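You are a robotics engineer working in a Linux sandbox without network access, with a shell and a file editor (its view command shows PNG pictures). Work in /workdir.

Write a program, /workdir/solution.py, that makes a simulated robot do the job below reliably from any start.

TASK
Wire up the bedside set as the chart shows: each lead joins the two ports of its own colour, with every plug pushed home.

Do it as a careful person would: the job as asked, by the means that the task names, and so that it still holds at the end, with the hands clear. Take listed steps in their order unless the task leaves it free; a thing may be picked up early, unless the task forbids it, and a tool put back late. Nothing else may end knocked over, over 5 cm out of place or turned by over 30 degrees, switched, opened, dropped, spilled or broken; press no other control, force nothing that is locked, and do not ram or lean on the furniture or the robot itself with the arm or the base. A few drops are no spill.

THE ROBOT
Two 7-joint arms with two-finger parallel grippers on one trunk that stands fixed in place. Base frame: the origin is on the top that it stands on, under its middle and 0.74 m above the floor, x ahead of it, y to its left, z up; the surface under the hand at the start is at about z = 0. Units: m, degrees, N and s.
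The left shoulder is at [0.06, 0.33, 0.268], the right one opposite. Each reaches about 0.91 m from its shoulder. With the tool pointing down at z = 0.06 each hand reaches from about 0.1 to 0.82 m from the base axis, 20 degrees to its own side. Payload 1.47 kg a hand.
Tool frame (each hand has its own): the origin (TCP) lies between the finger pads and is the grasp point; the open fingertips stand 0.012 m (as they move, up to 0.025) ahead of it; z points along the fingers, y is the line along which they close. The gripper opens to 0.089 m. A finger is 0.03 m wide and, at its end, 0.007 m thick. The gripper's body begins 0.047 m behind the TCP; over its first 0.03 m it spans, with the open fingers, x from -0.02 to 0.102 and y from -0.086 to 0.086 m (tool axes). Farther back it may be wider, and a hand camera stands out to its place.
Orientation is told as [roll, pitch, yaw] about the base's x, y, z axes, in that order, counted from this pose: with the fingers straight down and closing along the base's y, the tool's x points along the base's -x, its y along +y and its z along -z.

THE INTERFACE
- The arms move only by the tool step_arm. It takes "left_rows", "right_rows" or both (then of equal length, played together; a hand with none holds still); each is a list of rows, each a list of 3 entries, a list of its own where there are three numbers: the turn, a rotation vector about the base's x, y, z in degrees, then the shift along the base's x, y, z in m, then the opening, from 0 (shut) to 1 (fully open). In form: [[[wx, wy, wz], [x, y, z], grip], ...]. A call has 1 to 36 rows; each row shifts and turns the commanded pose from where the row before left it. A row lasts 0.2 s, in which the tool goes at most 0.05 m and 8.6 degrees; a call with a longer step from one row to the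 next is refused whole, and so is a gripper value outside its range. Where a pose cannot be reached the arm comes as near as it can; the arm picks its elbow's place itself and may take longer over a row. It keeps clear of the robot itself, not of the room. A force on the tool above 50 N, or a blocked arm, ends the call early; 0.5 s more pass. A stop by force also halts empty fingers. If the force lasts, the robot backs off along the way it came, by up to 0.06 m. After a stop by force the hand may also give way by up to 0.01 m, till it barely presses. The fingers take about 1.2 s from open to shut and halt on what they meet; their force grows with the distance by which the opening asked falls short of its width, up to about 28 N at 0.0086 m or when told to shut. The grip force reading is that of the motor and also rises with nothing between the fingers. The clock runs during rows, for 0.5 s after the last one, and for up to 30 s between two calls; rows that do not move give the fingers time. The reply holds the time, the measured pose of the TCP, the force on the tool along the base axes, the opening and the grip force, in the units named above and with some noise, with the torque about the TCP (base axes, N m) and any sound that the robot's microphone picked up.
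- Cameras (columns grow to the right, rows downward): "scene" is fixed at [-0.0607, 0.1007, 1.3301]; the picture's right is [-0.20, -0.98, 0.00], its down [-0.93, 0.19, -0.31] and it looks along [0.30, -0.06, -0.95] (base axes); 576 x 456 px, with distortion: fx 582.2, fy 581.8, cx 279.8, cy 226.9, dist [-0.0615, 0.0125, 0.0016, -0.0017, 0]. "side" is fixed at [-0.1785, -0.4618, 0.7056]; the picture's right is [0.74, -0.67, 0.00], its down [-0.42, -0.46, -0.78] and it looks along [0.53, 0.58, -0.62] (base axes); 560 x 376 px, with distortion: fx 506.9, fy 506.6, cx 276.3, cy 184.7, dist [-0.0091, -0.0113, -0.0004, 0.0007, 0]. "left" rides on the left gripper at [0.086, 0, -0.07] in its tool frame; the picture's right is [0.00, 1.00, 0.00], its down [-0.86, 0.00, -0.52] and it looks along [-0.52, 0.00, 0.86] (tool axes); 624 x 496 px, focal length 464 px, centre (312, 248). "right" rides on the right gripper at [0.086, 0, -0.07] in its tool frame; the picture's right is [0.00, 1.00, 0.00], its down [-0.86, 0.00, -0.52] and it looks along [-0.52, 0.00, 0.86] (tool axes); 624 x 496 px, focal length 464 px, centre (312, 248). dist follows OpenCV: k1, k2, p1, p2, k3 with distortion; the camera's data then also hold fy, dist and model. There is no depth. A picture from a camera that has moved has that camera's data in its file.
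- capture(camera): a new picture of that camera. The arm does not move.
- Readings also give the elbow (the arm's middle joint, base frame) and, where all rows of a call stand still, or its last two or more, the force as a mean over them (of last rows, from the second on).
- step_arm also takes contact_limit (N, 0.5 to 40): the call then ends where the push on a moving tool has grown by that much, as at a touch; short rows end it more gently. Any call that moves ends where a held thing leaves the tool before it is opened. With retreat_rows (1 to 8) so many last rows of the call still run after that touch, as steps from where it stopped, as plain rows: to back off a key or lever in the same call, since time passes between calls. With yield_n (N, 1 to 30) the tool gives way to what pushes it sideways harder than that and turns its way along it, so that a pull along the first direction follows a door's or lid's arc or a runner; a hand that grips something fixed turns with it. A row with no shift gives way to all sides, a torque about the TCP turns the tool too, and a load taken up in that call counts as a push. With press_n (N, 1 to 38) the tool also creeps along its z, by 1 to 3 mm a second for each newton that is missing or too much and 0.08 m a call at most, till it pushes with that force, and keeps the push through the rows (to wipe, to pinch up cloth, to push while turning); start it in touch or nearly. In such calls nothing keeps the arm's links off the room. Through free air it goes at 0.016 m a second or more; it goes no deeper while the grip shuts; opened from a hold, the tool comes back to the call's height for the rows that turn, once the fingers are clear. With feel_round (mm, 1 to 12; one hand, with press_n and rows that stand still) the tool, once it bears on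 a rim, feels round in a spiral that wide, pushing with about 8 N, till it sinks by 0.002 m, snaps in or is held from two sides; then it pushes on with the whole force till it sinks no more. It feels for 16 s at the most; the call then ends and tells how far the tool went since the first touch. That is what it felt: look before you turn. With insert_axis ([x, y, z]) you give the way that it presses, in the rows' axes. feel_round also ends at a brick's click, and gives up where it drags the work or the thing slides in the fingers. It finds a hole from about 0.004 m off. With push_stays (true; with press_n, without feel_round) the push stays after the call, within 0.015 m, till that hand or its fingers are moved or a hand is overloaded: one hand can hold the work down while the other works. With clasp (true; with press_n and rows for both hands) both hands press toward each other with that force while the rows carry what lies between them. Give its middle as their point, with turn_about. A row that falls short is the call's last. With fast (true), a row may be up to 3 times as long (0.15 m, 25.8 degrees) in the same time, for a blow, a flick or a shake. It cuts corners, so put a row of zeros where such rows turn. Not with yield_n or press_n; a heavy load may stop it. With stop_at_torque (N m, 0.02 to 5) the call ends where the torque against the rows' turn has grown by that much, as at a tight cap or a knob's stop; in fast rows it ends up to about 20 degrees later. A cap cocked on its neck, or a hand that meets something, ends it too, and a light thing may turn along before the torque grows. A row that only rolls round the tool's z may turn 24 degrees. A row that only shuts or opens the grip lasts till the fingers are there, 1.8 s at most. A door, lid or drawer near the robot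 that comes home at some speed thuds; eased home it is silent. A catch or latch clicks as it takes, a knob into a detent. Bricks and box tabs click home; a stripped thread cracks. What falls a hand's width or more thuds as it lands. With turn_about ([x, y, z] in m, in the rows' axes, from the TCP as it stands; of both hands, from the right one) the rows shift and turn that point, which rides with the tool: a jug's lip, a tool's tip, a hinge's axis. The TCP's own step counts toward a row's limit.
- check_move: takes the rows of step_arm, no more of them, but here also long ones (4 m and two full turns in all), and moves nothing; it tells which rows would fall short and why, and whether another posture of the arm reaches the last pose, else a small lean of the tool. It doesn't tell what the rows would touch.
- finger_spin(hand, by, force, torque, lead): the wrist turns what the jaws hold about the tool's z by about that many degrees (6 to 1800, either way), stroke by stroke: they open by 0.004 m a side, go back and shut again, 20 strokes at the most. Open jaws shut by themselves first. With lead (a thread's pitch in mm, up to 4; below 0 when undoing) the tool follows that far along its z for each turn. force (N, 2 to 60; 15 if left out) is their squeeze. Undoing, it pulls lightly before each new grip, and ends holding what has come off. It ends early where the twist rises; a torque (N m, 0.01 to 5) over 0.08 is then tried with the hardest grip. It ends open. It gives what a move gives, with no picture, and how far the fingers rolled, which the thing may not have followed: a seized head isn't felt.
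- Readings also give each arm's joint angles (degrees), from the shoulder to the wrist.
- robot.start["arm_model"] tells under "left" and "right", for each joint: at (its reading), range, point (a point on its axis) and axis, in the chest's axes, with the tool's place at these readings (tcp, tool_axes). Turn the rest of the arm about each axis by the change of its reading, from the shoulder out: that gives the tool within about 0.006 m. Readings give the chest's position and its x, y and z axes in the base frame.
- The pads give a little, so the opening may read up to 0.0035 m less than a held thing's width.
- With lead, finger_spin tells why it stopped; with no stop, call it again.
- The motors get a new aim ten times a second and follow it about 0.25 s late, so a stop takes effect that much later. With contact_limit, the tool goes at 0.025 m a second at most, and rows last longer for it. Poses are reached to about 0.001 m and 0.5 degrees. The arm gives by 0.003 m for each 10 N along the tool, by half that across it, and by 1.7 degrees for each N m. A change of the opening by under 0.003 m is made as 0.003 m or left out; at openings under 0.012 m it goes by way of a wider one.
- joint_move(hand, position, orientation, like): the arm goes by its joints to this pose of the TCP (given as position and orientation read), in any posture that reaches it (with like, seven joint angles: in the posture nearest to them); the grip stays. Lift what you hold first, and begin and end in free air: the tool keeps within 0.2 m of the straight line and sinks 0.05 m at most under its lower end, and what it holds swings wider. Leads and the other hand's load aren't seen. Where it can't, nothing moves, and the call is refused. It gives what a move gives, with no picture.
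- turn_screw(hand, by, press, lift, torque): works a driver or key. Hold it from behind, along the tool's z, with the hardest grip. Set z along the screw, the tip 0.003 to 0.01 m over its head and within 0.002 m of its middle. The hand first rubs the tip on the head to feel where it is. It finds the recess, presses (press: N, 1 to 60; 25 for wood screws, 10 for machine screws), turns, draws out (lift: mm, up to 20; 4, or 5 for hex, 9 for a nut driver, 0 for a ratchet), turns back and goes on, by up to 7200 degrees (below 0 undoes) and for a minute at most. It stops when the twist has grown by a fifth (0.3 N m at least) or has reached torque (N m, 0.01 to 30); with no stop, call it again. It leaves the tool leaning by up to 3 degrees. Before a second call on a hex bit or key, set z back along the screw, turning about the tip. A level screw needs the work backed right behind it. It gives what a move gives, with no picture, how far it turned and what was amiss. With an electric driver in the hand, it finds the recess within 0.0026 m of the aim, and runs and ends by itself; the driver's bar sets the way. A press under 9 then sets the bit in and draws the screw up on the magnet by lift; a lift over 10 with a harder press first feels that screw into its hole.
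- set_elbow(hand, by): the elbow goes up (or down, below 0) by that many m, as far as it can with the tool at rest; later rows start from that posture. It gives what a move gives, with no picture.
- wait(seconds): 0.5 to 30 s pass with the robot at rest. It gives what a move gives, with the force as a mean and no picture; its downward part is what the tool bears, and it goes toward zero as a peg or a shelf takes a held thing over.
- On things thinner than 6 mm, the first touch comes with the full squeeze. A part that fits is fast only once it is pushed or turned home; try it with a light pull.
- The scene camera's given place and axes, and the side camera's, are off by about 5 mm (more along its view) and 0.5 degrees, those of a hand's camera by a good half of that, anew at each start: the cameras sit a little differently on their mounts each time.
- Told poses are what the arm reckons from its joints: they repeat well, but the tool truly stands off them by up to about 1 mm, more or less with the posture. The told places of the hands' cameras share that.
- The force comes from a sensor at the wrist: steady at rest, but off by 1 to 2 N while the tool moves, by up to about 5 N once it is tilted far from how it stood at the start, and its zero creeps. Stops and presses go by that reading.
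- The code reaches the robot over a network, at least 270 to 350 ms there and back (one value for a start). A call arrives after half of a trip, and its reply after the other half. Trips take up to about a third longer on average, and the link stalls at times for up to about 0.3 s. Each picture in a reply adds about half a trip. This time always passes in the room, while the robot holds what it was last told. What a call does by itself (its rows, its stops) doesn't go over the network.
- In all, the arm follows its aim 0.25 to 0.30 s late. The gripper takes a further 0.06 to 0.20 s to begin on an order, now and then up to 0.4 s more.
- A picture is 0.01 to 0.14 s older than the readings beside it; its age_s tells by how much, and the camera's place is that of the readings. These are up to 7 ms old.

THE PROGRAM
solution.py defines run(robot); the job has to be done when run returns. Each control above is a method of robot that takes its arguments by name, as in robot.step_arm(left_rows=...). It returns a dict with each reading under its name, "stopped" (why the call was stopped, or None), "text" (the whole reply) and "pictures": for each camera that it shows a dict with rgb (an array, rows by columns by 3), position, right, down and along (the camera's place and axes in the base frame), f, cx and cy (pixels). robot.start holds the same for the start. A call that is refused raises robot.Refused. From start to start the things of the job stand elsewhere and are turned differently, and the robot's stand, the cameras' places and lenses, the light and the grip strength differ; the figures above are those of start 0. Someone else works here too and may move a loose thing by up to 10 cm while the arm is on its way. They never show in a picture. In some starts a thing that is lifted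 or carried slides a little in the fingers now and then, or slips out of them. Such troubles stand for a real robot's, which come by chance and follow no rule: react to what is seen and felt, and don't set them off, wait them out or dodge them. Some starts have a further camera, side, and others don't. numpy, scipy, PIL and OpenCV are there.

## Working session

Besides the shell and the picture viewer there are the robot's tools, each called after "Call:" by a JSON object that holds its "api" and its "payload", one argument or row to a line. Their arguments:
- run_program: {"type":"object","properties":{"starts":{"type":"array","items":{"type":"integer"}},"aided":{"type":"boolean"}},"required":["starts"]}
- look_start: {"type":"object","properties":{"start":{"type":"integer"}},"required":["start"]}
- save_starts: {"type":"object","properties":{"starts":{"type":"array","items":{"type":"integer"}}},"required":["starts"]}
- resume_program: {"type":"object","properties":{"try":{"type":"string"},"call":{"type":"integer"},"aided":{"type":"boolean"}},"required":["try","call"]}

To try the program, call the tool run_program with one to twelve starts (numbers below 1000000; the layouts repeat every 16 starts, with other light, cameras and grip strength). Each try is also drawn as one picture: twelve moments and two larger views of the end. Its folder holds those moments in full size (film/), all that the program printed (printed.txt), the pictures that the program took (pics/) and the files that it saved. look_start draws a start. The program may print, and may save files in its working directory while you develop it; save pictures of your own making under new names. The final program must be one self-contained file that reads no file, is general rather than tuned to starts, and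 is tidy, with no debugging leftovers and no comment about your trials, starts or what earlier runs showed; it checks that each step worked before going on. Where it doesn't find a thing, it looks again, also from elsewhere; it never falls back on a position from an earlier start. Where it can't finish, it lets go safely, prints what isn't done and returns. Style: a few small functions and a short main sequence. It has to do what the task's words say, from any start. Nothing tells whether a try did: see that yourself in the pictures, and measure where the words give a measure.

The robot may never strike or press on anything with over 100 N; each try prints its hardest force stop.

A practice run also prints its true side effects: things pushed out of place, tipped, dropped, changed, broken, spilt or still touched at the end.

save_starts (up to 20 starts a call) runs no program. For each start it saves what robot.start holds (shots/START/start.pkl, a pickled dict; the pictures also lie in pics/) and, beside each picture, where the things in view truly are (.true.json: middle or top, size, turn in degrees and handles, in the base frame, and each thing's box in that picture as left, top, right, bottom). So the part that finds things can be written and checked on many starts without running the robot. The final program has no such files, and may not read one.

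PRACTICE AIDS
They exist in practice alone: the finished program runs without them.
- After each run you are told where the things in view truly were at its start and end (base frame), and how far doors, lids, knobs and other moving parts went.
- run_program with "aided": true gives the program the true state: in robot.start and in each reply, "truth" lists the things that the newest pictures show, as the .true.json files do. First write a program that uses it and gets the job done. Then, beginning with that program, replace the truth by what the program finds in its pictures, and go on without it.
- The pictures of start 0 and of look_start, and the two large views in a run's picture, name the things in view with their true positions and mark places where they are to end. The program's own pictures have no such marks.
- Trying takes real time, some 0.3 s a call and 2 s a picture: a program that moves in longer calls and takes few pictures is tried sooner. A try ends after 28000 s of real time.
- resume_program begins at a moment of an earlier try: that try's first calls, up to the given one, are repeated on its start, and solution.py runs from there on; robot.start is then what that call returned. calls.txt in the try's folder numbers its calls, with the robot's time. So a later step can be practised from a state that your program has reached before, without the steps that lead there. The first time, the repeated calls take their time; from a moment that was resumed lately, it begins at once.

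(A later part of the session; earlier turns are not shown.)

```bash
cd /workdir && sed -n 420,800p core.py; cat dbg.py; cat tr.py; cat dev.py; cat mont.py
```

```text
        if len(tips) == 2:
            fit = least_squares(lambda shift: (view.project(points - shift @ view.axes) - tips).ravel(), np.zeros(3))
            if np.abs(fit.fun).max() < 6 and np.linalg.norm(fit.x) < 0.018:
                self.camera_shift = fit.x


# ---------------------------------------------------------------- choosing what to take, and how

@dataclass(eq=False)
class Grasp:
    hand: Hand
    style: str                      # "insert", or to move it first: "carry" (by the plug), "drag" (by the cord)
    point: np.ndarray               # on the lead, between the pads
    along: float                    # heading of the lead there
    skew: float                     # the fingers' heading against it
    lean: float
    width: float
    cost: float = 0.0

    @property
    def heading(self):
        return wrapped(self.along + self.skew)

    @property
    def opening(self):
        return max(self.width + 0.009, 0.015) + 2 * HALF_FINGER * abs(np.sin(np.radians(self.skew)))

    def pose(self, point, heading):
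        """TCP and tool axes that have the held point here; on the table, the fingertips just clear it."""
        axes = turned(heading, self.lean) @ DOWN
        rise = -TIP * axes[2, 2] + HALF_FINGER * abs(axes[2, 0]) + 0.0007 - self.point[2]
        return point + axes[:, 2] * rise / axes[2, 2], axes


def clear_of_devices(grasp, port, position, axes):
    side = grasp.opening / 2
    corners = np.array([[-HALF_FINGER, side + 0.008, TIP], [-0.016, side + 0.03, -0.02],
                        [-0.02, 0.06, -0.05], [0.11, 0.06, -0.05], [-0.04, 0.02, -0.08]])
    corners = position + np.vstack([corners, corners * [1, -1, 1]]) @ axes.T
    return port.gap(corners[corners[:, 2] < DEVICE_HEIGHT]).min() > 0.004


def crowding(grasp, points):
    """A cost for other things where the fingers go, or lying on the plug that is to be lifted."""
    along, across, _ = ((points - grasp.point) @ turned(grasp.heading)).T
    room = np.maximum(np.abs(along) - HALF_FINGER - 0.002, np.abs(across) - grasp.opening / 2 - 0.006 - 0.25 * points[:, 2])
    if grasp.style != "drag":
        room = np.minimum(room, np.maximum(np.abs(along - 0.015) - 0.022, np.abs(across) - grasp.width / 2))
    least = np.sort(np.append(room, [1, 1, 1]))[2] * 1000
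    return np.clip(2 - least, 0, 4) + 0.3 * max(-least, 0)


def holds(plug):
    """Where a plug's lead may be held: (style, point, heading there, width, lean, cost)."""
    width, way, cord = KINDS[plug.colour].width, direction(plug.heading), plug.cord
    yield "insert", plug.centre - GRIP_BACK * way, plug.heading, width, PUSH_LEAN, 0.0
    for back, lean in product((GRIP_BACK, 0.016), (PUSH_LEAN, 0, 20)):
        yield "carry", plug.centre - back * way, plug.heading, width, lean, 1.3 + 20 * back + 0.02 * abs(lean)
    for n in range(2, len(cord) - 2):
        yield "drag", cord[n], heading_of(cord[n - 2] - cord[n + 2]), CORD, 0, 2.0 + 0.08 * n


def grasps(hands, plug, points):
    """All ways for these hands to take a plug's lead, the most promising first."""
    port, options = plug.port, []
    points = points[apart(points, plug.centre) < 0.23]
    for (style, point, along, width, lean, cost), hand, skew in product(holds(plug), hands, (0, -8, 8, -16, 16, -24, 24)):
        grasp = Grasp(hand, style, point, along, skew, lean, width)
        position, axes = grasp.pose(point, grasp.heading)
        usable = hand.reaches(position, grasp.heading, lean) and clear_of_devices(grasp, port, position, axes)
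        if usable and (style != "insert" or hand.reaches(port.seat, port.heading, lean)):
            stretch = 0.004 * hand.bearing(position) + 0.15 * max(hand.bearing(position) - 58, 0)
            grasp.cost = cost + 0.03 * abs(skew) + stretch + crowding(grasp, points) + port.setbacks[hand.name, style]
            options.append(grasp)
    return sorted(options, key=lambda grasp: grasp.cost)


def other_port(ports, port):
    return next(other for other in ports if other.colour == port.colour and other is not port)


def covered_plugs(plug, plugs, ports):
    """How many other plugs the cord is likely to come to lie on once this plug is in."""
    port, other = plug.port, other_port(ports, plug.port)
    end, heading = next(((p.centre, p.heading) for p in plugs if p.port is other), (other.seat, other.heading))
    bow, t = 0.09 + 0.5 * apart(port.place, other.place), np.linspace(0, 1, 50)[:, None]
    curve = ((1 - t) ** 3 * port.seat + 3 * t * (1 - t) ** 2 * (port.seat - bow * port.inward)
             + 3 * t ** 2 * (1 - t) * (end - bow * direction(heading)) + t ** 3 * end)
    curve = np.vstack([curve[:25], port.place - t * 0.12 * port.inward])
    return sum(apart(curve, p.centre).min() < 0.032 for p in plugs if p.colour != plug.colour)


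def next_pick(hands, views, plugs, ports):
    """The plug to deal with next and the grasp for it; those near the devices go first."""
    picks = []
    for plug in plugs:
        for grasp in grasps(hands, plug, clutter(views, ports, plug))[:1]:
            covers = covered_plugs(plug, plugs, ports) if grasp.style == "insert" else 0
            picks.append((grasp.cost + 3 * covers + 4 * plug.port.gap(plug.centre), plug, grasp))
    return min(picks, key=lambda pick: pick[0])[1:] if picks else (None, None)


def free_spot(grasp, plug, ports, points):
    """Where the held point should go for the plug to lie clear, facing its port: (point, heading)."""
    port, other = plug.port, other_port(ports, plug.port)
    turn = port.heading - plug.heading
    heading, lever = wrapped(grasp.along + turn), turned(turn) @ (grasp.point - plug.centre)
    tether = max(apart(port.place, other.place) + 0.04, apart(plug.centre, other.seat) - 0.02)
    tree, pull = cKDTree(points[:, :2]), direction(heading_of(grasp.point - plug.centre))
    best = (np.inf, grasp.point + 0.03 * pull, grasp.heading)
    for gap, aside in product(np.arange(0.06, 0.22, 0.01), np.arange(-0.15, 0.151, 0.01)):
        spot = level(port.place + turned(port.heading) @ [-gap, aside, 0], plug.centre[2])
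        shift = spot + lever - grasp.point
        if grasp.style == "drag" and shift @ pull < max(0.03, 0.75 * np.linalg.norm(shift)):
            continue
        if other.state != "empty" and apart(spot, other.seat) > tether:
            continue
        room = tree.query((spot + np.outer([-0.03, -0.015, 0, 0.015, 0.03], port.inward))[:, :2])[0].min()
        cost = 200 * max(0.035 - room, 0) + 10 * np.hypot(gap - 0.08, aside) + 8 * np.linalg.norm(shift)
        if cost < best[0] and grasp.hand.reaches(spot + lever, heading, grasp.lean):
            best = (cost, spot + lever, heading)
    return best[1:]


# ---------------------------------------------------------------- handling a plug

def pinched(grasp):
    """Whether the fingers are as far apart as the thing that they should hold."""
    excess = grasp.hand.width - grasp.width
    return -0.003 < excess < 0.005 if grasp.style == "drag" else -0.0013 < excess < 0.0009


def aim_again(plug, planned, ports):
    """Looks at the plug from close by; gives it and its grasp anew, or no grasp if it can't be had."""
    hand = planned.hand
    above = level(planned.pose(plug.centre, planned.heading)[0] - 0.01 * direction(planned.heading), HOVER + 0.03)
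    above -= plug.port.inward * max(0.03 - plug.port.gap(above), 0)
    if not hand.travel(above, planned.heading, planned.lean):
        return plug, None
    view = hand.look(ports)
    seen = fit_plug(view, plug.colour, plug.centre, [plug.heading])
    seen.port = plug.port
    if seen.match > 0.3:
        for grasp in grasps([hand], seen, clutter([view], ports, seen))[:12]:
            if grasp.cost < planned.cost + 3 and hand.can_lower_to(*grasp.pose(grasp.point, grasp.heading)):
                return seen, grasp
    return plug, None


def take(grasp):
    """Lowers the fingers till they touch the table and shuts them; tells whether they hold the lead."""
    hand = grasp.hand
    position, axes = grasp.pose(grasp.point, grasp.heading)
    hand.opening = grasp.opening
    if not (hand.move(level(position, HOVER), axes) and hand.move(position + 0.055 * UP)):
        return False
    if hand.move(position + 0.008 * UP, pace=0.005, contact_limit=4):
        hand.move(position - 0.003 * UP, pace=0.002, contact_limit=3)
    if abs(hand.position[2] - position[2]) > 0.003:
        return False
    hand.move(level(position, min(hand.position[2] + 0.0007, position[2] + 0.001)))
    hand.grip(0)
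    return pinched(grasp)


def lift(grasp, port):
    hand = grasp.hand
    height = 0.012 if grasp.style == "drag" else 0.05
    return hand.move(hand.aim + height * UP - 0.005 * port.inward, contact_limit=6) and pinched(grasp)


def lay_down(grasp, point, heading):
    """Takes what the hand holds to a spot, or as far as the cord lets it, and sets it on the table."""
    hand = grasp.hand
    position, axes = grasp.pose(point, heading)
    hand.move(level(position, hand.aim[2]), axes, contact_limit=5)
    hand.move(level(hand.aim, position[2] + 0.001), pace=0.004, contact_limit=4)


def seated_pose(grasp, port):
    return grasp.pose(port.seat - GRIP_BACK * port.inward, port.heading)


def bring_to_port(grasp, port):
    """Carries the plug to just before its port; tells whether it is there and still held rightly."""
    hand = grasp.hand
    home, axes = seated_pose(grasp, port)
    back = hand.aim - port.inward * max(0.075 - port.gap(hand.aim), 0)
    if not (hand.move(back, contact_limit=5) and hand.move(level(home - 0.06 * port.inward, hand.aim[2]), axes, contact_limit=5)):
        return False
    slid = seen_ahead(hand.look(), port.colour, port.seat + hand.position - home, port.heading)
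    if not pinched(grasp) or slid is None or abs(slid) > 0.004:
        return False
    return hand.move(home - (KINDS[port.colour].nose + 0.009) * port.inward, contact_limit=5)


def push(grasp, port):
    """Feels for the hole and pushes the plug in; notes in the port how far it got."""
    hand, nose = grasp.hand, KINDS[port.colour].nose
    home, _ = seated_pose(grasp, port)
    if (home - hand.aim) @ port.inward > nose:
        hand.move(home - (nose - 0.004) * port.inward, pace=0.003, contact_limit=3)
    hand.step(np.zeros(3), np.zeros(3), 10, press_n=28, feel_round=min(4 + 2 * port.setbacks["push"], 8),
              insert_axis=port.inward.tolist(), turn_about=(port.place - home).tolist())
    inside = (home - hand.position) @ port.inward < nose - 0.004
    port.state = "home" if "snap" in hand.reply["text"] else "loose" if inside else "empty"
    port.setbacks["push"] += port.state != "home"


def inspect(hand, port, ports):
    """How far ahead of its seat the port's plug is seen from close above, or None if it is gone."""
    hand.other.park()
    hand.travel(level(port.place - 0.035 * port.inward, 0.16), port.heading, 18)
    return seen_ahead(hand.look(ports), port.colour, port.seat, port.heading)


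def hand_for(hands, port):
    return min(hands, key=lambda hand: apart(hand.shoulder, port.place))


def confirm(hands, port, ports):
    """After a push: sees that the plug stayed in when the fingers let go."""
    seen_at = inspect(hand_for(hands, port), port, ports)
    if seen_at is None:
        port.state = "empty"
    else:
        deep = seen_at > (-0.002 if port.state == "home" else -0.0005)
        port.state, port.seen_at = "home" if deep and (port.state == "home" or port.setbacks["push"] > 1) else "loose", seen_at


def plug_in(hands, grasp, plug, ports, points):
    """Takes the plug to its port and pushes it in; if that fails, lays it down for another go."""
    hand, port = grasp.hand, plug.port
    if bring_to_port(grasp, port):
        push(grasp, port)
        if port.state == "empty":
            hand.move(hand.aim - 0.03 * port.inward, pace=0.005)
            hand.move(hand.aim + 0.02 * UP)
    if port.state == "empty" and hand.width > CORD / 2:
        lay_down(grasp, *free_spot(grasp, plug, ports, points))


def work_on(hands, plug, planned, views, ports):
    """One pick: plugs the plug in, or moves it to where it can be taken. Tells whether that went well."""
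    hand, port = planned.hand, plug.port
    hand.other.park()
    plug, grasp = aim_again(plug, planned, ports)
    held = False
    if grasp:
        points = clutter(views, ports, plug)
        held = take(grasp)
        if held and not lift(grasp, port):
            hand.move(level(hand.aim, grasp.pose(grasp.point, grasp.heading)[0][2] + 0.002), contact_limit=4)
        elif held and grasp.style == "insert":
            plug_in(hands, grasp, plug, ports, points)
        elif held:
            lay_down(grasp, *free_spot(grasp, plug, ports, points))
        hand.withdraw(grasp.opening)
    if port.state != "empty":
        confirm(hands, port, ports)
    if port.state == "empty":
        port.setbacks[hand.name, (grasp or planned).style] += 1
    print(f"{port.colour} plug, {hand.name} hand, {grasp.style if held else 'no hold'}: its port is {port.state}")
    return held


def push_again(hands, port, ports):
    """Takes hold of a plug that sits in its port short of home, and pushes it on."""
    hand, kind = hand_for(hands, port), KINDS[port.colour]
    seen_at = inspect(hand, port, ports)
    if seen_at is None:
        port.state = "empty"
        return
    grasp = Grasp(hand, "insert", kind.height / 2 * UP, port.heading, 0, PUSH_LEAN, kind.width)
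    home, axes = seated_pose(grasp, port)
    position = home + min(seen_at - 0.001, -0.001) * port.inward
    hand.opening = grasp.opening
    if hand.move(level(position, HOVER), axes) and hand.move(position, pace=0.005, contact_limit=4):
        hand.grip(0)
        push(grasp, port)
    hand.withdraw(grasp.opening)
    confirm(hands, port, ports)
    print(f"{port.colour} plug pushed again: its port is {port.state}")


# ---------------------------------------------------------------- the job

def find_ports(hands):
    """Looks along the devices from low in front, if need be from other places too; gives all ports or none."""
    views = []
    for ahead, inward in ((0, 0), (-0.05, 0.05), (0.04, 0.03)):
        for hand in hands:
            hand.other.park()
            pictures = []
            for y in (0.32, 0.22, 0.12, 0.02):
                hand.travel(np.array([0.30 + 0.1 * y + ahead, hand.side * (y - inward), 0.18]), hand.side * 65 * y, -18)
                pictures.append(hand.picture())
            hand.calibrate(pictures)
            views += [View(picture, hand.camera_shift) for picture in pictures]
        found = [(colour, place) for colour in KINDS for place in port_places(views, colour)]
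        if len(found) == 2 * len(KINDS):
            places = np.array([place for _, place in found])
            heading = -np.degrees(np.arctan(np.polyfit(places[:, 1], places[:, 0], 1)[0]))
            for hand in hands:
                hand.elbow_room = max(hand.elbow_room, (hand.side * (places[:, 1] - hand.shoulder[1])).max() + 0.2)
            return [Port(colour, place, heading) for colour, place in found]
    return []


def look_over(hands, ports, misses):
    """Both hands look down on the table; after rounds without success, from somewhere else."""
    ahead, spread = ((0, 0.17), (-0.05, 0.12), (0.04, 0.21), (-0.08, 0.2))[misses % 4]
    middle = (min(ports, key=lambda p: p.place[1]).place + max(ports, key=lambda p: p.place[1]).place) / 2
    for hand in sorted(hands, key=lambda hand: hand.parked):
        offset = turned(ports[0].heading) @ [ahead - 0.09, hand.side * spread, 0]
        hand.travel(level(middle + offset, 0.36), ports[0].heading, 18)
    return [hand.look(ports) for hand in hands]


def note_lost_plugs(views, ports):
    """Marks for a close look each port whose plug is no longer seen in it."""
    for port in ports:
        if port.state == "home" and all(seen_ahead(view, port.colour, port.seat, port.heading) is None for view in views):
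            port.state = "loose"


def all_home(hands, ports):
    """The last check: every plug is seen as deep in its port as when it snapped home."""
    for port in sorted(ports, key=lambda port: port.place[1]):
        seen_at = inspect(hand_for(hands, port), port, ports)
        if seen_at is None or seen_at < port.seen_at - 0.0008:
            port.state = "loose"
    return all(port.state == "home" for port in ports)


def wire_up(hands, ports):
    misses = 0
    for _ in range(MAX_ROUNDS):
        loose = [port for port in ports if port.state == "loose"]
        if loose:
            push_again(hands, loose[0], ports)
        elif any(port.state == "empty" for port in ports):
            views = look_over(hands, ports, misses)
            note_lost_plugs(views, ports)
            plugs = [plug for colour in KINDS for plug in lying_plugs(views, [p for p in ports if p.colour == colour])]
            plug, grasp = next_pick(hands, views, plugs, ports)
            misses = 0 if plug and work_on(hands, plug, grasp, views, ports) else misses + 1
        elif all_home(hands, ports):
            return


def run(robot):
    hands = [Hand(robot, "left"), Hand(robot, "right")]
    hands[0].other, hands[1].other = hands[1], hands[0]
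    ports = find_ports(hands)
    if ports:
        wire_up(hands, ports)
    for hand in hands:
        hand.park()
    undone = [f"{port.colour} port at y = {port.place[1]:.2f} is {port.state}" for port in ports if port.state != "home"]
    if not ports or undone:
        print("Not done:", "; ".join(undone) or "the ports were not all found, so no lead is plugged in")
    else:
        print("All eight plugs are home.")


# ---- development wrapper
import pickle as _pk, traceback as _tb, time as _time
_T = []; _LOG = []
def _f(a): return np.array2string(np.array(a, float), precision=4, suppress_small=True, separator=',').replace(' ', '')
class _Spy:
    def __init__(s, r): s._r = r; s.start = r.start; s.Refused = r.Refused; s.n = 0
    def __getattr__(s, name):
        def call(**k):
            import sys
            fr = sys._getframe(1); who = []
            while fr and len(who) < 4:
                if fr.f_code.co_name not in ('step', 'move', 'picture', '<listcomp>', 'wrap'): who.append(fr.f_code.co_name)
                fr = fr.f_back
            h = k.get('hand') or k.get('camera') or ('left' if 'left_rows' in k else 'right'); s.n += 1
            try: l = getattr(s._r, name)(**k)
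            except s.Refused as e:
                _T.append(f'{s.n} {name} {h} {who[:2]} REFUSED {e} {k.get("position")} {k.get("orientation")}'); raise
            if name == 'capture':
                pic = dict(l['pictures'][h]); pic['png'] = cv2.imencode('.png', pic.pop('rgb'))[1]
                _LOG.append(dict(tag=f'{s.n} ' + [w for w in who if w != 'look'][0], hand=h, pic=pic, truth=l.get('truth')))
            elif name == 'check_move':
                if 'every row is in reach' not in l['text']: _T.append(f'{s.n} check {h} ' + l['text'][:200].replace('\n', ' '))
            else:
                extra = [x[:200] for x in l['text'].split('\n') if not x.startswith(('left', 'right', 'chest', 't:', 'hardest', 'stops so'))]
                _T.append(f"{s.n} t={l['t']:.0f} {h[0]} {name[:5]} {'<'.join(who[:2])} {_f(l[h+'_position'])} {_f(l[h+'_orientation'])} F{_f(l[h+'_ft_force'])} w{l[h+'_grip_width']} elb{l[h+'_elbow'][1]:.3f} j7={l[h+'_joint angles'][6]:.0f} {extra or ''}")
            return l
        return call
def _d(x):
    if isinstance(x, Plug): return f'Plug({x.colour} {_f(x.centre[:2])} h{x.heading:.0f} m{x.match:.2f} c{len(x.cord)} ->{x.port.place[1] if x.port else 0:.2f})'
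    if isinstance(x, Grasp): return f'Grasp({x.hand.name} {x.style} {_f(x.point[:2])} h{x.along:.0f} sk{x.skew} le{x.lean} cost{x.cost:.1f})'
    if isinstance(x, Port): return f'Port({x.colour} {_f(x.place)} {x.heading:.1f})'
    if isinstance(x, (list, tuple)): return '[' + ' '.join(_d(y) for y in x) + ']'
    if isinstance(x, (np.ndarray, float)): return _f(x)
    return str(x)
def _watch(name):
    f = globals()[name]
    def wrap(*a, **k):
        r = f(*a, **k)
        if name != 'lying_plugs' or r: _T.append(f'## {name} {_d(r)}')
        return r
    globals()[name] = wrap
for _n in ('find_ports', 'lying_plugs', 'next_pick', 'aim_again', 'take', 'free_spot', 'bring_to_port', 'inspect'): _watch(_n)
_sa = seen_ahead
def seen_ahead(*a):
    import sys
    r = _sa(*a)
    if sys._getframe(1).f_code.co_name == 'bring_to_port': _T.append(f'## inhand {a[1]} {_d(r)}')
    return r
_cal = Hand.calibrate
def _calibrate(s, p): _cal(s, p); _T.append(f'## shift {s.name} {_f(s.camera_shift)}')
Hand.calibrate = _calibrate
_print = print
def print(*a):
    _T.append('>> ' + ' '.join(map(str, a)))
    t = ' '.join(map(str, a))
    if 'insert: its port is home' not in t: _print(t)
_run = run
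def run(robot):
    try: _run(_Spy(robot))
    except Exception: _print(_tb.format_exc()[-900:])
    finally:
        open('trace.txt', 'w').write('\n'.join(_T) + '\n'); _pk.dump(_LOG, open('log.pkl', 'wb'))
import sys,re
for l in sys.stdin:
    l=l.rstrip().replace("; the commanded pose now lies on the row's line, as far along as the tool got",'').replace('; the commanded pose is now the measured one','').replace('the force on the tool changed by as much as was asked','TOUCH').replace('stopped in row','row')
    l=re.sub(r' +',' ',l); l=re.sub(r'\((left|right) hand\)','',l)
    print(l[:int(sys.argv[1]) if len(sys.argv)>1 else 230])
import numpy as np, cv2, json, glob, os
def load(f):
    f=f[:-4] if f.endswith('.png') else f
    c=json.load(open(f+'.json'))
    c={k:(np.array(v) if isinstance(v,list) else v) for k,v in c.items()}
    c['rgb']=cv2.imread(f+'.png')[:,:,::-1].copy()
    return c
def ray(c,u,v):
    d=c['along']+c['right']*(u-c['cx'])/c['f']+c['down']*(v-c['cy'])/c['f']
    return d/np.linalg.norm(d)
def onplane(c,u,v,ax,val):
    d=ray(c,u,v); return c['position']+d*(val-c['position'][ax])/d[ax]
def proj(c,P):
    q=np.asarray(P)-c['position']; z=q@c['along']
    return np.stack([c['cx']+c['f']*(q@c['right'])/z, c['cy']+c['f']*(q@c['down'])/z],-1)
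def tri(rays):
    A=np.zeros((3,3)); b=np.zeros(3)
    for o,d in rays:
        M=np.eye(3)-np.outer(d,d); A+=M; b+=M@o
    p=np.linalg.solve(A,b)
    return p,[round(1000*float(np.linalg.norm(np.cross(p-o,d))),2) for o,d in rays]
import pickle
def log(run):
    L=pickle.load(open(f'runs/{run}/log.pkl','rb'))
    for e in L:
        if 'png' in e['pic']: e['pic']['rgb']=cv2.imdecode(e['pic'].pop('png'),1)
    return L
def up(e,txt=None):
    im=e['pic']['rgb'][::-1,::-1,::-1].copy()
    cv2.putText(im,txt or (e['tag']+' '+e['hand']),(5,20),0,0.6,(255,255,0),1); return im
PAL=np.array([[150,150,150],[0,0,255],[0,255,255],[0,200,0],[255,60,0],[30,30,30]],np.uint8)
def labimg(v): return PAL[v.labels][::-1,::-1].copy()
import sys, cv2, numpy as np, os
def montage(files,out,cols=2,scale=1.0,flip=True,gain=1.0):
    ims=[]
    for f in files:
        im=cv2.imread(f) if isinstance(f,str) else f
        if isinstance(f,str) and flip and ('left' in f or 'right' in f): im=im[::-1,::-1].copy()
        im=np.clip(im*gain,0,255).astype(np.uint8)
        im=cv2.resize(im,(int(624*scale),int(496*scale)),interpolation=cv2.INTER_CUBIC if scale>1 else cv2.INTER_AREA)
        if isinstance(f,str): cv2.putText(im,os.path.basename(f)[:-4],(5,20),0,0.6,(255,255,0),1)
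        ims.append(im)
    while len(ims)%cols: ims.append(np.zeros_like(ims[0]))
    cv2.imwrite(out,np.vstack([np.hstack(ims[i:i+cols]) for i in range(0,len(ims),cols)]))
if __name__=='__main__':
    montage(sys.argv[4:],sys.argv[1],int(sys.argv[2]),float(sys.argv[3]))
```

```bash
cd /workdir && ls runs/011_start3; cat runs/011_start3/trace.txt | python3 tr.py 170 | head -110; wc -l runs/011_start3/trace.txt
```

```text
calls.txt
film
film.png
log.pkl
pics
printed.txt
solution.py
trace.txt
1 t=2 r joint travel<park [0.4001,-0.2906,0.5799] [0.2,-0.2,-30.] F[-0.1,-0.2,0.] w0.0888 elb-0.331 j7=-142
2 t=4 l joint travel<find_ports [0.3317,0.32,0.1799] [-0.2,-17.8,20.8] F[0.6,0.8,-0.1] w0.0888 elb0.505 j7=-119
4 t=6 l joint travel<find_ports [0.322,0.2195,0.18] [0.2,-18.,14.2] F[0.5,0.8,0.] w0.0888 elb0.498 j7=-109
6 t=8 l joint travel<find_ports [0.312,0.1197,0.1796] [0.1,-17.9,7.7] F[0.4,0.7,-0.2] w0.0888 elb0.445 j7=-103
8 t=10 l joint travel<find_ports [0.3016,0.0196,0.1799] [0.,-17.8,1.2] F[0.7,0.7,-0.2] w0.0888 elb0.369 j7=-101
## shift left [-0.0009,0.0053,-0.0017]
10 t=14 l joint travel<park [0.4001,0.29,0.5802] [0.,-0.1,30.2] F[0.1,-0.2,0.] w0.0888 elb0.332 j7=-142
11 t=17 r joint travel<find_ports [0.3321,-0.3195,0.1801] [0.,-18.3,-20.8] F[0.4,-0.1,-0.1] w0.0888 elb-0.505 j7=-119
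13 t=19 r joint travel<find_ports [0.322,-0.2194,0.1804] [-0.2,-18.4,-14.2] F[0.6,0.,0.5] w0.0888 elb-0.498 j7=-108
15 t=21 r joint travel<find_ports [0.3125,-0.1204,0.1802] [-0.1,-18.,-8.] F[0.,0.2,0.2] w0.0888 elb-0.445 j7=-102
17 t=23 r joint travel<find_ports [0.3027,-0.0205,0.1799] [-0.3,-18.,-1.4] F[0.3,0.,-0.3] w0.0888 elb-0.369 j7=-101
## shift right [0.0032,0.0026,-0.0045]
## find_ports [Port(red [0.4289,-0.0598,0.0358] -0.1) Port(red [0.4279,-0.2798,0.0365] -0.1) Port(yellow [0.429,0.1611,0.0365] -0.1) Port(yellow [0.4287,0.0406,0.0363] -0
19 t=27 r joint travel<look_over [0.3383,-0.1618,0.3602] [0.,17.8,-0.2] F[0.3,0.,-0.2] w0.0888 elb-0.370 j7=-149
20 t=29 l joint travel<look_over [0.3384,0.1784,0.36] [0.3,18.,0.] F[-0.6,-1.1,0.1] w0.0888 elb0.373 j7=-151
## lying_plugs [Plug(red [0.3193,-0.2858] h5 m0.68 c28 ->-0.28) Plug(red [0.3519,-0.0519] h-9 m0.68 c28 ->-0.06)]
## lying_plugs [Plug(yellow [0.3466,0.1805] h-38 m0.75 c28 ->0.16) Plug(yellow [0.284,0.0734] h-22 m0.75 c28 ->0.04)]
## lying_plugs [Plug(green [0.367,-0.1242] h-25 m0.64 c11 ->-0.11) Plug(green [0.3407,-0.2423] h-5 m0.61 c28 ->-0.22)]
## lying_plugs [Plug(blue [0.2569,0.013] h-23 m0.77 c16 ->-0.01) Plug(blue [0.3777,0.3111] h-35 m0.75 c28 ->0.30)]
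## next_pick [Plug(green [0.367,-0.1242] h-25 m0.64 c11 ->-0.11) Grasp(right insert [0.3607,-0.1212] h-25 sk0 le-8 cost0.1)]
23 t=33 l joint travel<park [0.3999,0.2905,0.5802] [-0.1,0.,30.] F[0.1,-0.1,0.] w0.0888 elb0.331 j7=-142
24 t=35 r joint travel<aim_again [0.3559,-0.1185,0.1598] [0.,-7.8,-24.9] F[0.3,-0.4,0.4] w0.0888 elb-0.365 j7=-107
## aim_again [Plug(green [0.3685,-0.1269] h-22 m0.74 c12 ->-0.11) Grasp(right insert [0.362,-0.1243] h-22 sk0 le-8 cost0.1)]
27 t=38 r step_ take<work_on [0.3592,-0.1233,0.1297] [0.,-7.8,-22.1] F[0.4,-0.1,0.2] w0.0292 elb-0.353 j7=-110
28 t=39 r step_ take<work_on [0.3591,-0.1231,0.0816] [-0.1,-7.7,-22.1] F[0.1,-0.2,-0.4] w0.0207 elb-0.324 j7=-108
29 t=42 r step_ take<work_on [0.3593,-0.1236,0.0348] [0.,-7.8,-22.1] F[0.5,-0.1,0.4] w0.0207 elb-0.291 j7=-106
30 t=44 r step_ take<work_on [0.3592,-0.1231,0.0269] [0.,-7.8,-22.1] F[-0.1,0.3,0.5] w0.0207 elb-0.285 j7=-105 ["row 6 : TOUCH"]
31 t=45 r step_ take<work_on [0.3592,-0.1233,0.0277] [0.,-7.8,-22.1] F[0.1,0.2,0.] w0.0207 elb-0.286 j7=-105
32 t=47 r step_ grip<take [0.3592,-0.1233,0.0276] [0.,-7.8,-22.1] F[0.,0.2,0.] w0.0126 elb-0.286 j7=-105
## take True
33 t=50 r step_ lift<work_on [0.3545,-0.1229,0.0781] [0.,-7.8,-22.1] F[0.5,0.,-0.1] w0.0126 elb-0.324 j7=-108
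34 t=51 r step_ bring_to_port<plug_in [0.353,-0.123,0.0777] [0.,-7.8,-22.1] F[0.4,0.,-0.2] w0.0126 elb-0.324 j7=-107
35 t=52 r step_ bring_to_port<plug_in [0.3437,-0.1092,0.078] [0.,-8.4,-0.2] F[0.5,-0.5,-0.1] w0.0126 elb-0.328 j7=-128
## inhand green 0.0021
37 t=55 r step_ bring_to_port<plug_in [0.3816,-0.1094,0.0573] [0.,-8.4,-0.3] F[0.4,0.1,0.] w0.0126 elb-0.296 j7=-133
## bring_to_port True
38 t=57 r step_ push<plug_in [0.3911,-0.1093,0.0567] [0.,-8.4,-0.3] F[0.2,0.2,-0.1] w0.0126 elb-0.291 j7=-134 ["row 5 : TOUCH"]
39 t=62 r step_ push<plug_in [0.4078,-0.1098,0.0577] [-0.7,-5.1,0.1] F[-0.5,-0.1,0.7] w0.0115 elb-0.282 j7=-142 ['the right tool went since the first touch: [0.0139, 0.00
40 t=64 r step_ grip<withdraw [0.4079,-0.1098,0.0576] [-0.7,-5.1,0.1] F[0.4,0.1,0.2] w0.0215 elb-0.282 j7=-142
41 t=65 r step_ withdraw<work_on [0.4051,-0.1097,0.0973] [-0.6,-5.1,0.1] F[0.2,0.,-0.1] w0.0215 elb-0.305 j7=-141
42 t=67 r step_ withdraw<work_on [0.3944,-0.1096,0.1501] [-0.6,-5.1,0.1] F[0.8,-0.1,0.] w0.0215 elb-0.334 j7=-140
43 t=69 r step_ grip<withdraw [0.3946,-0.1096,0.1498] [-0.7,-5.,0.1] F[0.9,-0.3,0.] w0.0888 elb-0.334 j7=-140
44 t=70 r joint travel<inspect [0.3932,-0.109,0.1594] [0.,17.8,0.] F[-0.1,-0.1,-0.1] w0.0888 elb-0.300 j7=-155
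## inspect 0.0014
>> green plug, right hand, insert: its port is home
46 t=73 r joint travel<look_over [0.3378,-0.1619,0.3602] [0.1,17.6,0.] F[-0.1,-0.3,0.5] w0.0888 elb-0.370 j7=-149
47 t=75 l joint travel<look_over [0.3381,0.1789,0.3599] [0.1,17.8,0.2] F[-0.5,-1.2,0.3] w0.0888 elb0.374 j7=-151
## lying_plugs [Plug(red [0.3521,-0.0521] h-9 m0.70 c28 ->-0.06) Plug(red [0.3195,-0.2851] h6 m0.69 c28 ->-0.28)]
## lying_plugs [Plug(yellow [0.3464,0.1807] h-38 m0.75 c28 ->0.16) Plug(yellow [0.284,0.0734] h-23 m0.74 c28 ->0.04)]
## lying_plugs [Plug(green [0.3409,-0.2435] h-9 m0.61 c28 ->-0.22)]
## lying_plugs [Plug(blue [0.2574,0.0128] h-23 m0.76 c16 ->-0.01) Plug(blue [0.3779,0.3105] h-37 m0.75 c28 ->0.30)]
## next_pick [Plug(green [0.3409,-0.2435] h-9 m0.61 c28 ->-0.22) Grasp(right insert [0.3339,-0.2424] h-9 sk0 le-8 cost0.1)]
50 t=79 l joint travel<park [0.4,0.291,0.5805] [0.,0.,30.2] F[0.,-0.1,-0.3] w0.0888 elb0.330 j7=-142
51 t=81 r joint travel<aim_again [0.328,-0.2414,0.1596] [-0.2,-7.8,-8.7] F[0.2,0.3,0.3] w0.0888 elb-0.488 j7=-126
## aim_again [Plug(green [0.3406,-0.2444] h-9 m0.73 c13 ->-0.22) Grasp(right insert [0.3337,-0.2434] h-9 sk0 le-8 cost0.1)]
54 t=83 r set_e take<work_on [0.3282,-0.2412,0.1595] [-0.3,-7.8,-8.6] F[0.4,-0.2,0.7] w0.0888 elb-0.440 j7=-135
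55 t=85 r step_ take<work_on [0.3305,-0.2432,0.1296] [0.3,-8.,-8.7] F[0.3,-0.4,0.2] w0.0215 elb-0.428 j7=-135
56 t=87 r step_ take<work_on [0.3312,-0.2425,0.0818] [0.2,-8.,-8.7] F[0.5,-0.1,0.3] w0.0215 elb-0.398 j7=-133
57 t=90 r step_ take<work_on [0.3307,-0.2431,0.0346] [0.2,-8.,-8.6] F[0.1,-0.3,-0.1] w0.0215 elb-0.355 j7=-130
58 t=92 r step_ take<work_on [0.3311,-0.2424,0.0272] [0.3,-8.,-8.7] F[0.7,0.1,0.3] w0.0215 elb-0.348 j7=-129 ["row 6 : TOUCH"]
59 t=93 r step_ take<work_on [0.3303,-0.2434,0.0279] [0.3,-8.,-8.7] F[0.6,0.2,0.2] w0.0215 elb-0.349 j7=-129
60 t=94 r step_ grip<take [0.3304,-0.2432,0.028] [0.3,-8.,-8.7] F[0.6,0.1,0.2] w0.0115 elb-0.349 j7=-129
## take True
61 t=97 r step_ lift<work_on [0.3253,-0.243,0.0781] [0.,-7.8,-8.6] F[0.5,-0.1,-0.4] w0.0115 elb-0.399 j7=-132
62 t=98 r step_ bring_to_port<plug_in [0.3252,-0.2432,0.0779] [0.,-7.8,-8.6] F[0.5,0.1,-0.5] w0.0115 elb-0.399 j7=-132
63 t=100 r step_ bring_to_port<plug_in [0.3437,-0.2251,0.0773] [-0.4,-7.9,-0.1] F[0.1,0.,-0.2] w0.0115 elb-0.387 j7=-140
## inhand green 0.0014
65 t=103 r step_ bring_to_port<plug_in [0.3806,-0.2253,0.0573] [-0.4,-7.9,-0.1] F[0.2,-0.4,-0.1] w0.0115 elb-0.348 j7=-145
## bring_to_port True
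66 t=105 r step_ push<plug_in [0.3911,-0.2248,0.0572] [-0.3,-8.,-0.1] F[-0.2,0.,0.6] w0.0115 elb-0.341 j7=-148 ["row 5 : TOUCH"]
67 t=109 r step_ push<plug_in [0.4057,-0.2248,0.0581] [-0.8,-5.8,0.4] F[-0.9,-0.3,0.4] w0.0115 elb-0.330 j7=-154 ['the right tool went since the first touch: [0.0146, 0.0
68 t=110 r step_ grip<withdraw [0.4057,-0.2248,0.0581] [-0.8,-5.8,0.4] F[0.2,-0.4,0.1] w0.0215 elb-0.330 j7=-154
69 t=112 r step_ withdraw<work_on [0.4021,-0.2249,0.0975] [-0.8,-5.8,0.4] F[-0.3,-0.1,0.] w0.0215 elb-0.361 j7=-150
70 t=113 r step_ withdraw<work_on [0.3922,-0.2244,0.1503] [-0.8,-5.9,0.4] F[0.6,0.3,0.1] w0.0215 elb-0.394 j7=-148
71 t=116 r step_ grip<withdraw [0.3924,-0.2245,0.15] [-0.8,-5.8,0.4] F[0.3,-0.1,0.] w0.0888 elb-0.394 j7=-149
72 t=117 r joint travel<inspect [0.3925,-0.2243,0.1595] [0.,17.9,-0.1] F[-0.1,-0.7,-0.1] w0.0888 elb-0.327 j7=-167
## inspect 0.002
>> green plug, right hand, insert: its port is home
74 t=120 r joint travel<look_over [0.3379,-0.1608,0.3598] [0.,17.7,-0.1] F[0.,-0.3,0.2] w0.0888 elb-0.369 j7=-149
75 t=122 l joint travel<look_over [0.3388,0.1792,0.3593] [0.3,18.1,-0.2] F[-0.5,-1.4,0.4] w0.0888 elb0.373 j7=-151
## lying_plugs [Plug(red [0.3191,-0.2853] h7 m0.71 c28 ->-0.28) Plug(red [0.3509,-0.049] h-8 m0.67 c28 ->-0.06)]
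## lying_plugs [Plug(yellow [0.3463,0.1808] h-38 m0.76 c28 ->0.16) Plug(yellow [0.2835,0.0739] h-22 m0.75 c28 ->0.04)]
## lying_plugs [Plug(blue [0.2568,0.0135] h-22 m0.77 c17 ->-0.01) Plug(blue [0.3778,0.3111] h-35 m0.77 c28 ->0.30)]
## next_pick [Plug(yellow [0.3463,0.1808] h-38 m0.76 c28 ->0.16) Grasp(left insert [0.3407,0.1851] h-38 sk0 le-8 cost0.1)]
78 t=126 r joint travel<park [0.4001,-0.2898,0.5801] [0.1,0.2,-29.9] F[0.5,-0.4,-0.1] w0.0888 elb-0.330 j7=-142
79 t=128 l joint travel<aim_again [0.3362,0.1887,0.1594] [0.2,-7.9,-37.8] F[0.2,0.,-0.2] w0.0888 elb0.491 j7=-167
## aim_again [Plug(yellow [0.3463,0.179] h-39 m0.87 c10 ->0.16) Grasp(left insert [0.3408,0.1834] h-39 sk0 le-8 cost0.1)]
82 t=130 l set_e take<work_on [0.3363,0.1889,0.1595] [0.2,-8.,-37.8] F[0.2,0.1,-0.3] w0.0888 elb0.475 j7=-171
83 t=132 l step_ take<work_on [0.3382,0.1851,0.1304] [-0.1,-8.1,-38.8] F[0.2,-0.1,-0.4] w0.0248 elb0.476 j7=-168
84 t=133 l step_ take<work_on [0.3384,0.1855,0.0817] [-0.1,-8.,-38.8] F[0.1,0.,-0.5] w0.0248 elb0.439 j7=-167
85 t=136 l step_ take<work_on [0.3388,0.1855,0.0352] [-0.1,-8.1,-38.8] F[0.1,0.,-0.2] w0.0248 elb0.389 j7=-165
86 t=138 l step_ take<work_on [0.3395,0.1849,0.0272] [-0.1,-8.,-38.8] F[0.2,-0.3,0.5] w0.0248 elb0.387 j7=-161 ["row 6 : TOUCH"]
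87 t=139 l step_ take<work_on [0.3375,0.1852,0.028] [-0.1,-8.1,-38.9] F[0.3,0.,-0.2] w0.0248 elb0.390 j7=-161
88 t=140 l step_ grip<take [0.3378,0.1851,0.0282] [-0.1,-8.1,-38.8] F[0.4,-0.2,-0.1] w0.0159 elb0.390 j7=-161
## take True
89 t=143 l step_ lift<work_on [0.3332,0.1855,0.0779] [-0.1,-8.1,-38.8] F[0.2,-0.1,-0.3] w0.0159 elb0.472 j7=-158
90 t=144 l step_ bring_to_port<plug_in [0.3331,0.1856,0.0777] [-0.1,-8.1,-38.8] F[0.2,-0.1,-0.3] w0.0159 elb0.471 j7=-158
91 t=146 l step_ bring_to_port<plug_in [0.3445,0.1608,0.0781] [0.,-7.9,-0.4] F[0.1,0.2,-0.3] w0.0159 elb0.405 j7=-120
## inhand yellow 0.0018
93 t=150 l step_ bring_to_port<plug_in [0.3822,0.1614,0.0567] [0.3,-8.2,-0.2] F[0.2,0.2,-0.3] w0.0159 elb0.338 j7=-132
## bring_to_port True
94 t=152 l step_ push<plug_in [0.3914,0.161,0.0567] [0.2,-8.2,-0.3] F[-0.1,-1.7,-0.2] w0.0159 elb0.326 j7=-136 ["row 5 : TOUCH"]
95 t=156 l step_ push<plug_in [0.4053,0.16,0.0569] [1.1,-5.1,0.] F[-0.6,-0.7,-0.5] w0.0159 elb0.294 j7=-149 ['the left tool went since the first touch: [0.011, -0.0006, 0
96 t=157 l step_ grip<withdraw [0.4053,0.16,0.0568] [1.1,-5.1,0.] F[0.1,0.1,0.1] w0.0252 elb0.294 j7=-150
97 t=159 l step_ withdraw<work_on [0.4026,0.16,0.0967] [1.,-5.2,0.] F[0.,0.1,0.] w0.0252 elb0.362 j7=-136
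98 t=160 l step_ withdraw<work_on [0.3927,0.1598,0.1497] [1.,-5.3,0.] F[0.2,0.2,0.1] w0.0252 elb0.420 j7=-129
99 t=162 l step_ grip<withdraw [0.3923,0.1607,0.1496] [1.1,-5.2,0.] F[0.1,0.,0.1] w0.0888 elb0.421 j7=-129
100 t=164 l joint travel<inspect [0.3943,0.1612,0.1596] [0.,18.2,-0.1] F[-0.4,-1.1,0.3] w0.0888 elb0.310 j7=-161
## inspect 0.0005
>> yellow plug, left hand, insert: its port is home
284 runs/011_start3/trace.txtTraceback (most recent call last):
  File "/workdir/tr.py", line 5, in <module>
    print(l[:int(sys.argv[1]) if len(sys.argv)>1 else 230])
    ~~~~~^^^^^^^^^^^^^^^^^^^^^^^^^^^^^^^^^^^^^^^^^^^^^^^^^^
BrokenPipeError: [Errno 32] Broken pipe
```

```bash
cd /workdir && grep -E '^(##|>>)' runs/011_start3/trace.txt | grep -v lying | python3 tr.py 170; tail -3 runs/011_start3/trace.txt | python3 tr.py 170
```

```text
## shift left [-0.0009,0.0053,-0.0017]
## shift right [0.0032,0.0026,-0.0045]
## find_ports [Port(red [0.4289,-0.0598,0.0358] -0.1) Port(red [0.4279,-0.2798,0.0365] -0.1) Port(yellow [0.429,0.1611,0.0365] -0.1) Port(yellow [0.4287,0.0406,0.0363] -0
## next_pick [Plug(green [0.367,-0.1242] h-25 m0.64 c11 ->-0.11) Grasp(right insert [0.3607,-0.1212] h-25 sk0 le-8 cost0.1)]
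## aim_again [Plug(green [0.3685,-0.1269] h-22 m0.74 c12 ->-0.11) Grasp(right insert [0.362,-0.1243] h-22 sk0 le-8 cost0.1)]
## take True
## inhand green 0.0021
## bring_to_port True
## inspect 0.0014
>> green plug, right hand, insert: its port is home
## next_pick [Plug(green [0.3409,-0.2435] h-9 m0.61 c28 ->-0.22) Grasp(right insert [0.3339,-0.2424] h-9 sk0 le-8 cost0.1)]
## aim_again [Plug(green [0.3406,-0.2444] h-9 m0.73 c13 ->-0.22) Grasp(right insert [0.3337,-0.2434] h-9 sk0 le-8 cost0.1)]
## take True
## inhand green 0.0014
## bring_to_port True
## inspect 0.002
>> green plug, right hand, insert: its port is home
## next_pick [Plug(yellow [0.3463,0.1808] h-38 m0.76 c28 ->0.16) Grasp(left insert [0.3407,0.1851] h-38 sk0 le-8 cost0.1)]
## aim_again [Plug(yellow [0.3463,0.179] h-39 m0.87 c10 ->0.16) Grasp(left insert [0.3408,0.1834] h-39 sk0 le-8 cost0.1)]
## take True
## inhand yellow 0.0018
## bring_to_port True
## inspect 0.0005
>> yellow plug, left hand, insert: its port is home
## next_pick [Plug(red [0.3194,-0.2849] h6 m0.70 c28 ->-0.28) Grasp(right insert [0.3124,-0.2857] h6 sk0 le-8 cost0.0)]
## aim_again [Plug(red [0.3192,-0.2861] h6 m0.79 c10 ->-0.28) Grasp(right insert [0.3122,-0.2869] h6 sk0 le-8 cost0.0)]
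## take True
## inhand red 0.0005
## bring_to_port True
## inspect 0.001
>> red plug, right hand, insert: its port is home
## next_pick [Plug(red [0.3525,-0.0514] h-8 m0.70 c28 ->-0.06) Grasp(right insert [0.3456,-0.0503] h-8 sk0 le-8 cost0.2)]
## aim_again [Plug(red [0.3525,-0.0526] h-9 m0.76 c9 ->-0.06) Grasp(right insert [0.3456,-0.0515] h-9 sk0 le-8 cost0.2)]
## take True
## inhand red 0.0011
## bring_to_port True
## inspect 0.0004
>> red plug, right hand, insert: its port is home
## next_pick [Plug(yellow [0.2927,0.0418] h-33 m0.76 c28 ->0.04) Grasp(left insert [0.2868,0.0456] h-33 sk0 le-8 cost0.2)]
## aim_again [Plug(yellow [0.2936,0.0389] h-32 m0.87 c11 ->0.04) Grasp(left insert [0.2877,0.0426] h-32 sk0 le-8 cost0.2)]
## take True
## inhand yellow 0.0011
## bring_to_port True
## inspect 0.0009
>> yellow plug, left hand, insert: its port is home
## next_pick [Plug(blue [0.3774,0.3108] h-37 m0.75 c28 ->0.30) Grasp(left insert [0.3718,0.315] h-37 sk24 le-8 cost0.7)]
## aim_again [Plug(blue [0.378,0.3093] h-35 m0.85 c10 ->0.30) Grasp(left insert [0.3722,0.3133] h-35 sk24 le-8 cost0.7)]
## take True
## inhand blue -0.001
## bring_to_port True
## inspect 0.
>> blue plug, left hand, insert: its port is home
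## next_pick [Plug(blue [0.2568,0.0116] h-13 m0.77 c15 ->-0.01) Grasp(left insert [0.25,0.0132] h-13 sk0 le-8 cost0.4)]
## aim_again [Plug(blue [0.258,0.0091] h-12 m0.87 c9 ->-0.01) Grasp(left insert [0.2512,0.0106] h-12 sk0 le-8 cost0.4)]
## take True
## inhand blue 0.0014
## bring_to_port True
## inspect 0.0003
>> blue plug, left hand, insert: its port is home
## inspect 0.0013
## inspect 0.0018
## inspect 0.0013
## inspect 0.0003
## inspect 0.0006
## inspect 0.0011
## inspect 0.0005
## inspect 0.
>> All eight plugs are home.
## inspect 0.
259 t=432 l joint travel<park [0.3997,0.2888,0.5798] [-0.1,-0.2,30.1] F[-0.4,-0.1,-0.4] w0.0888 elb0.330 j7=-142
>> All eight plugs are home.
```

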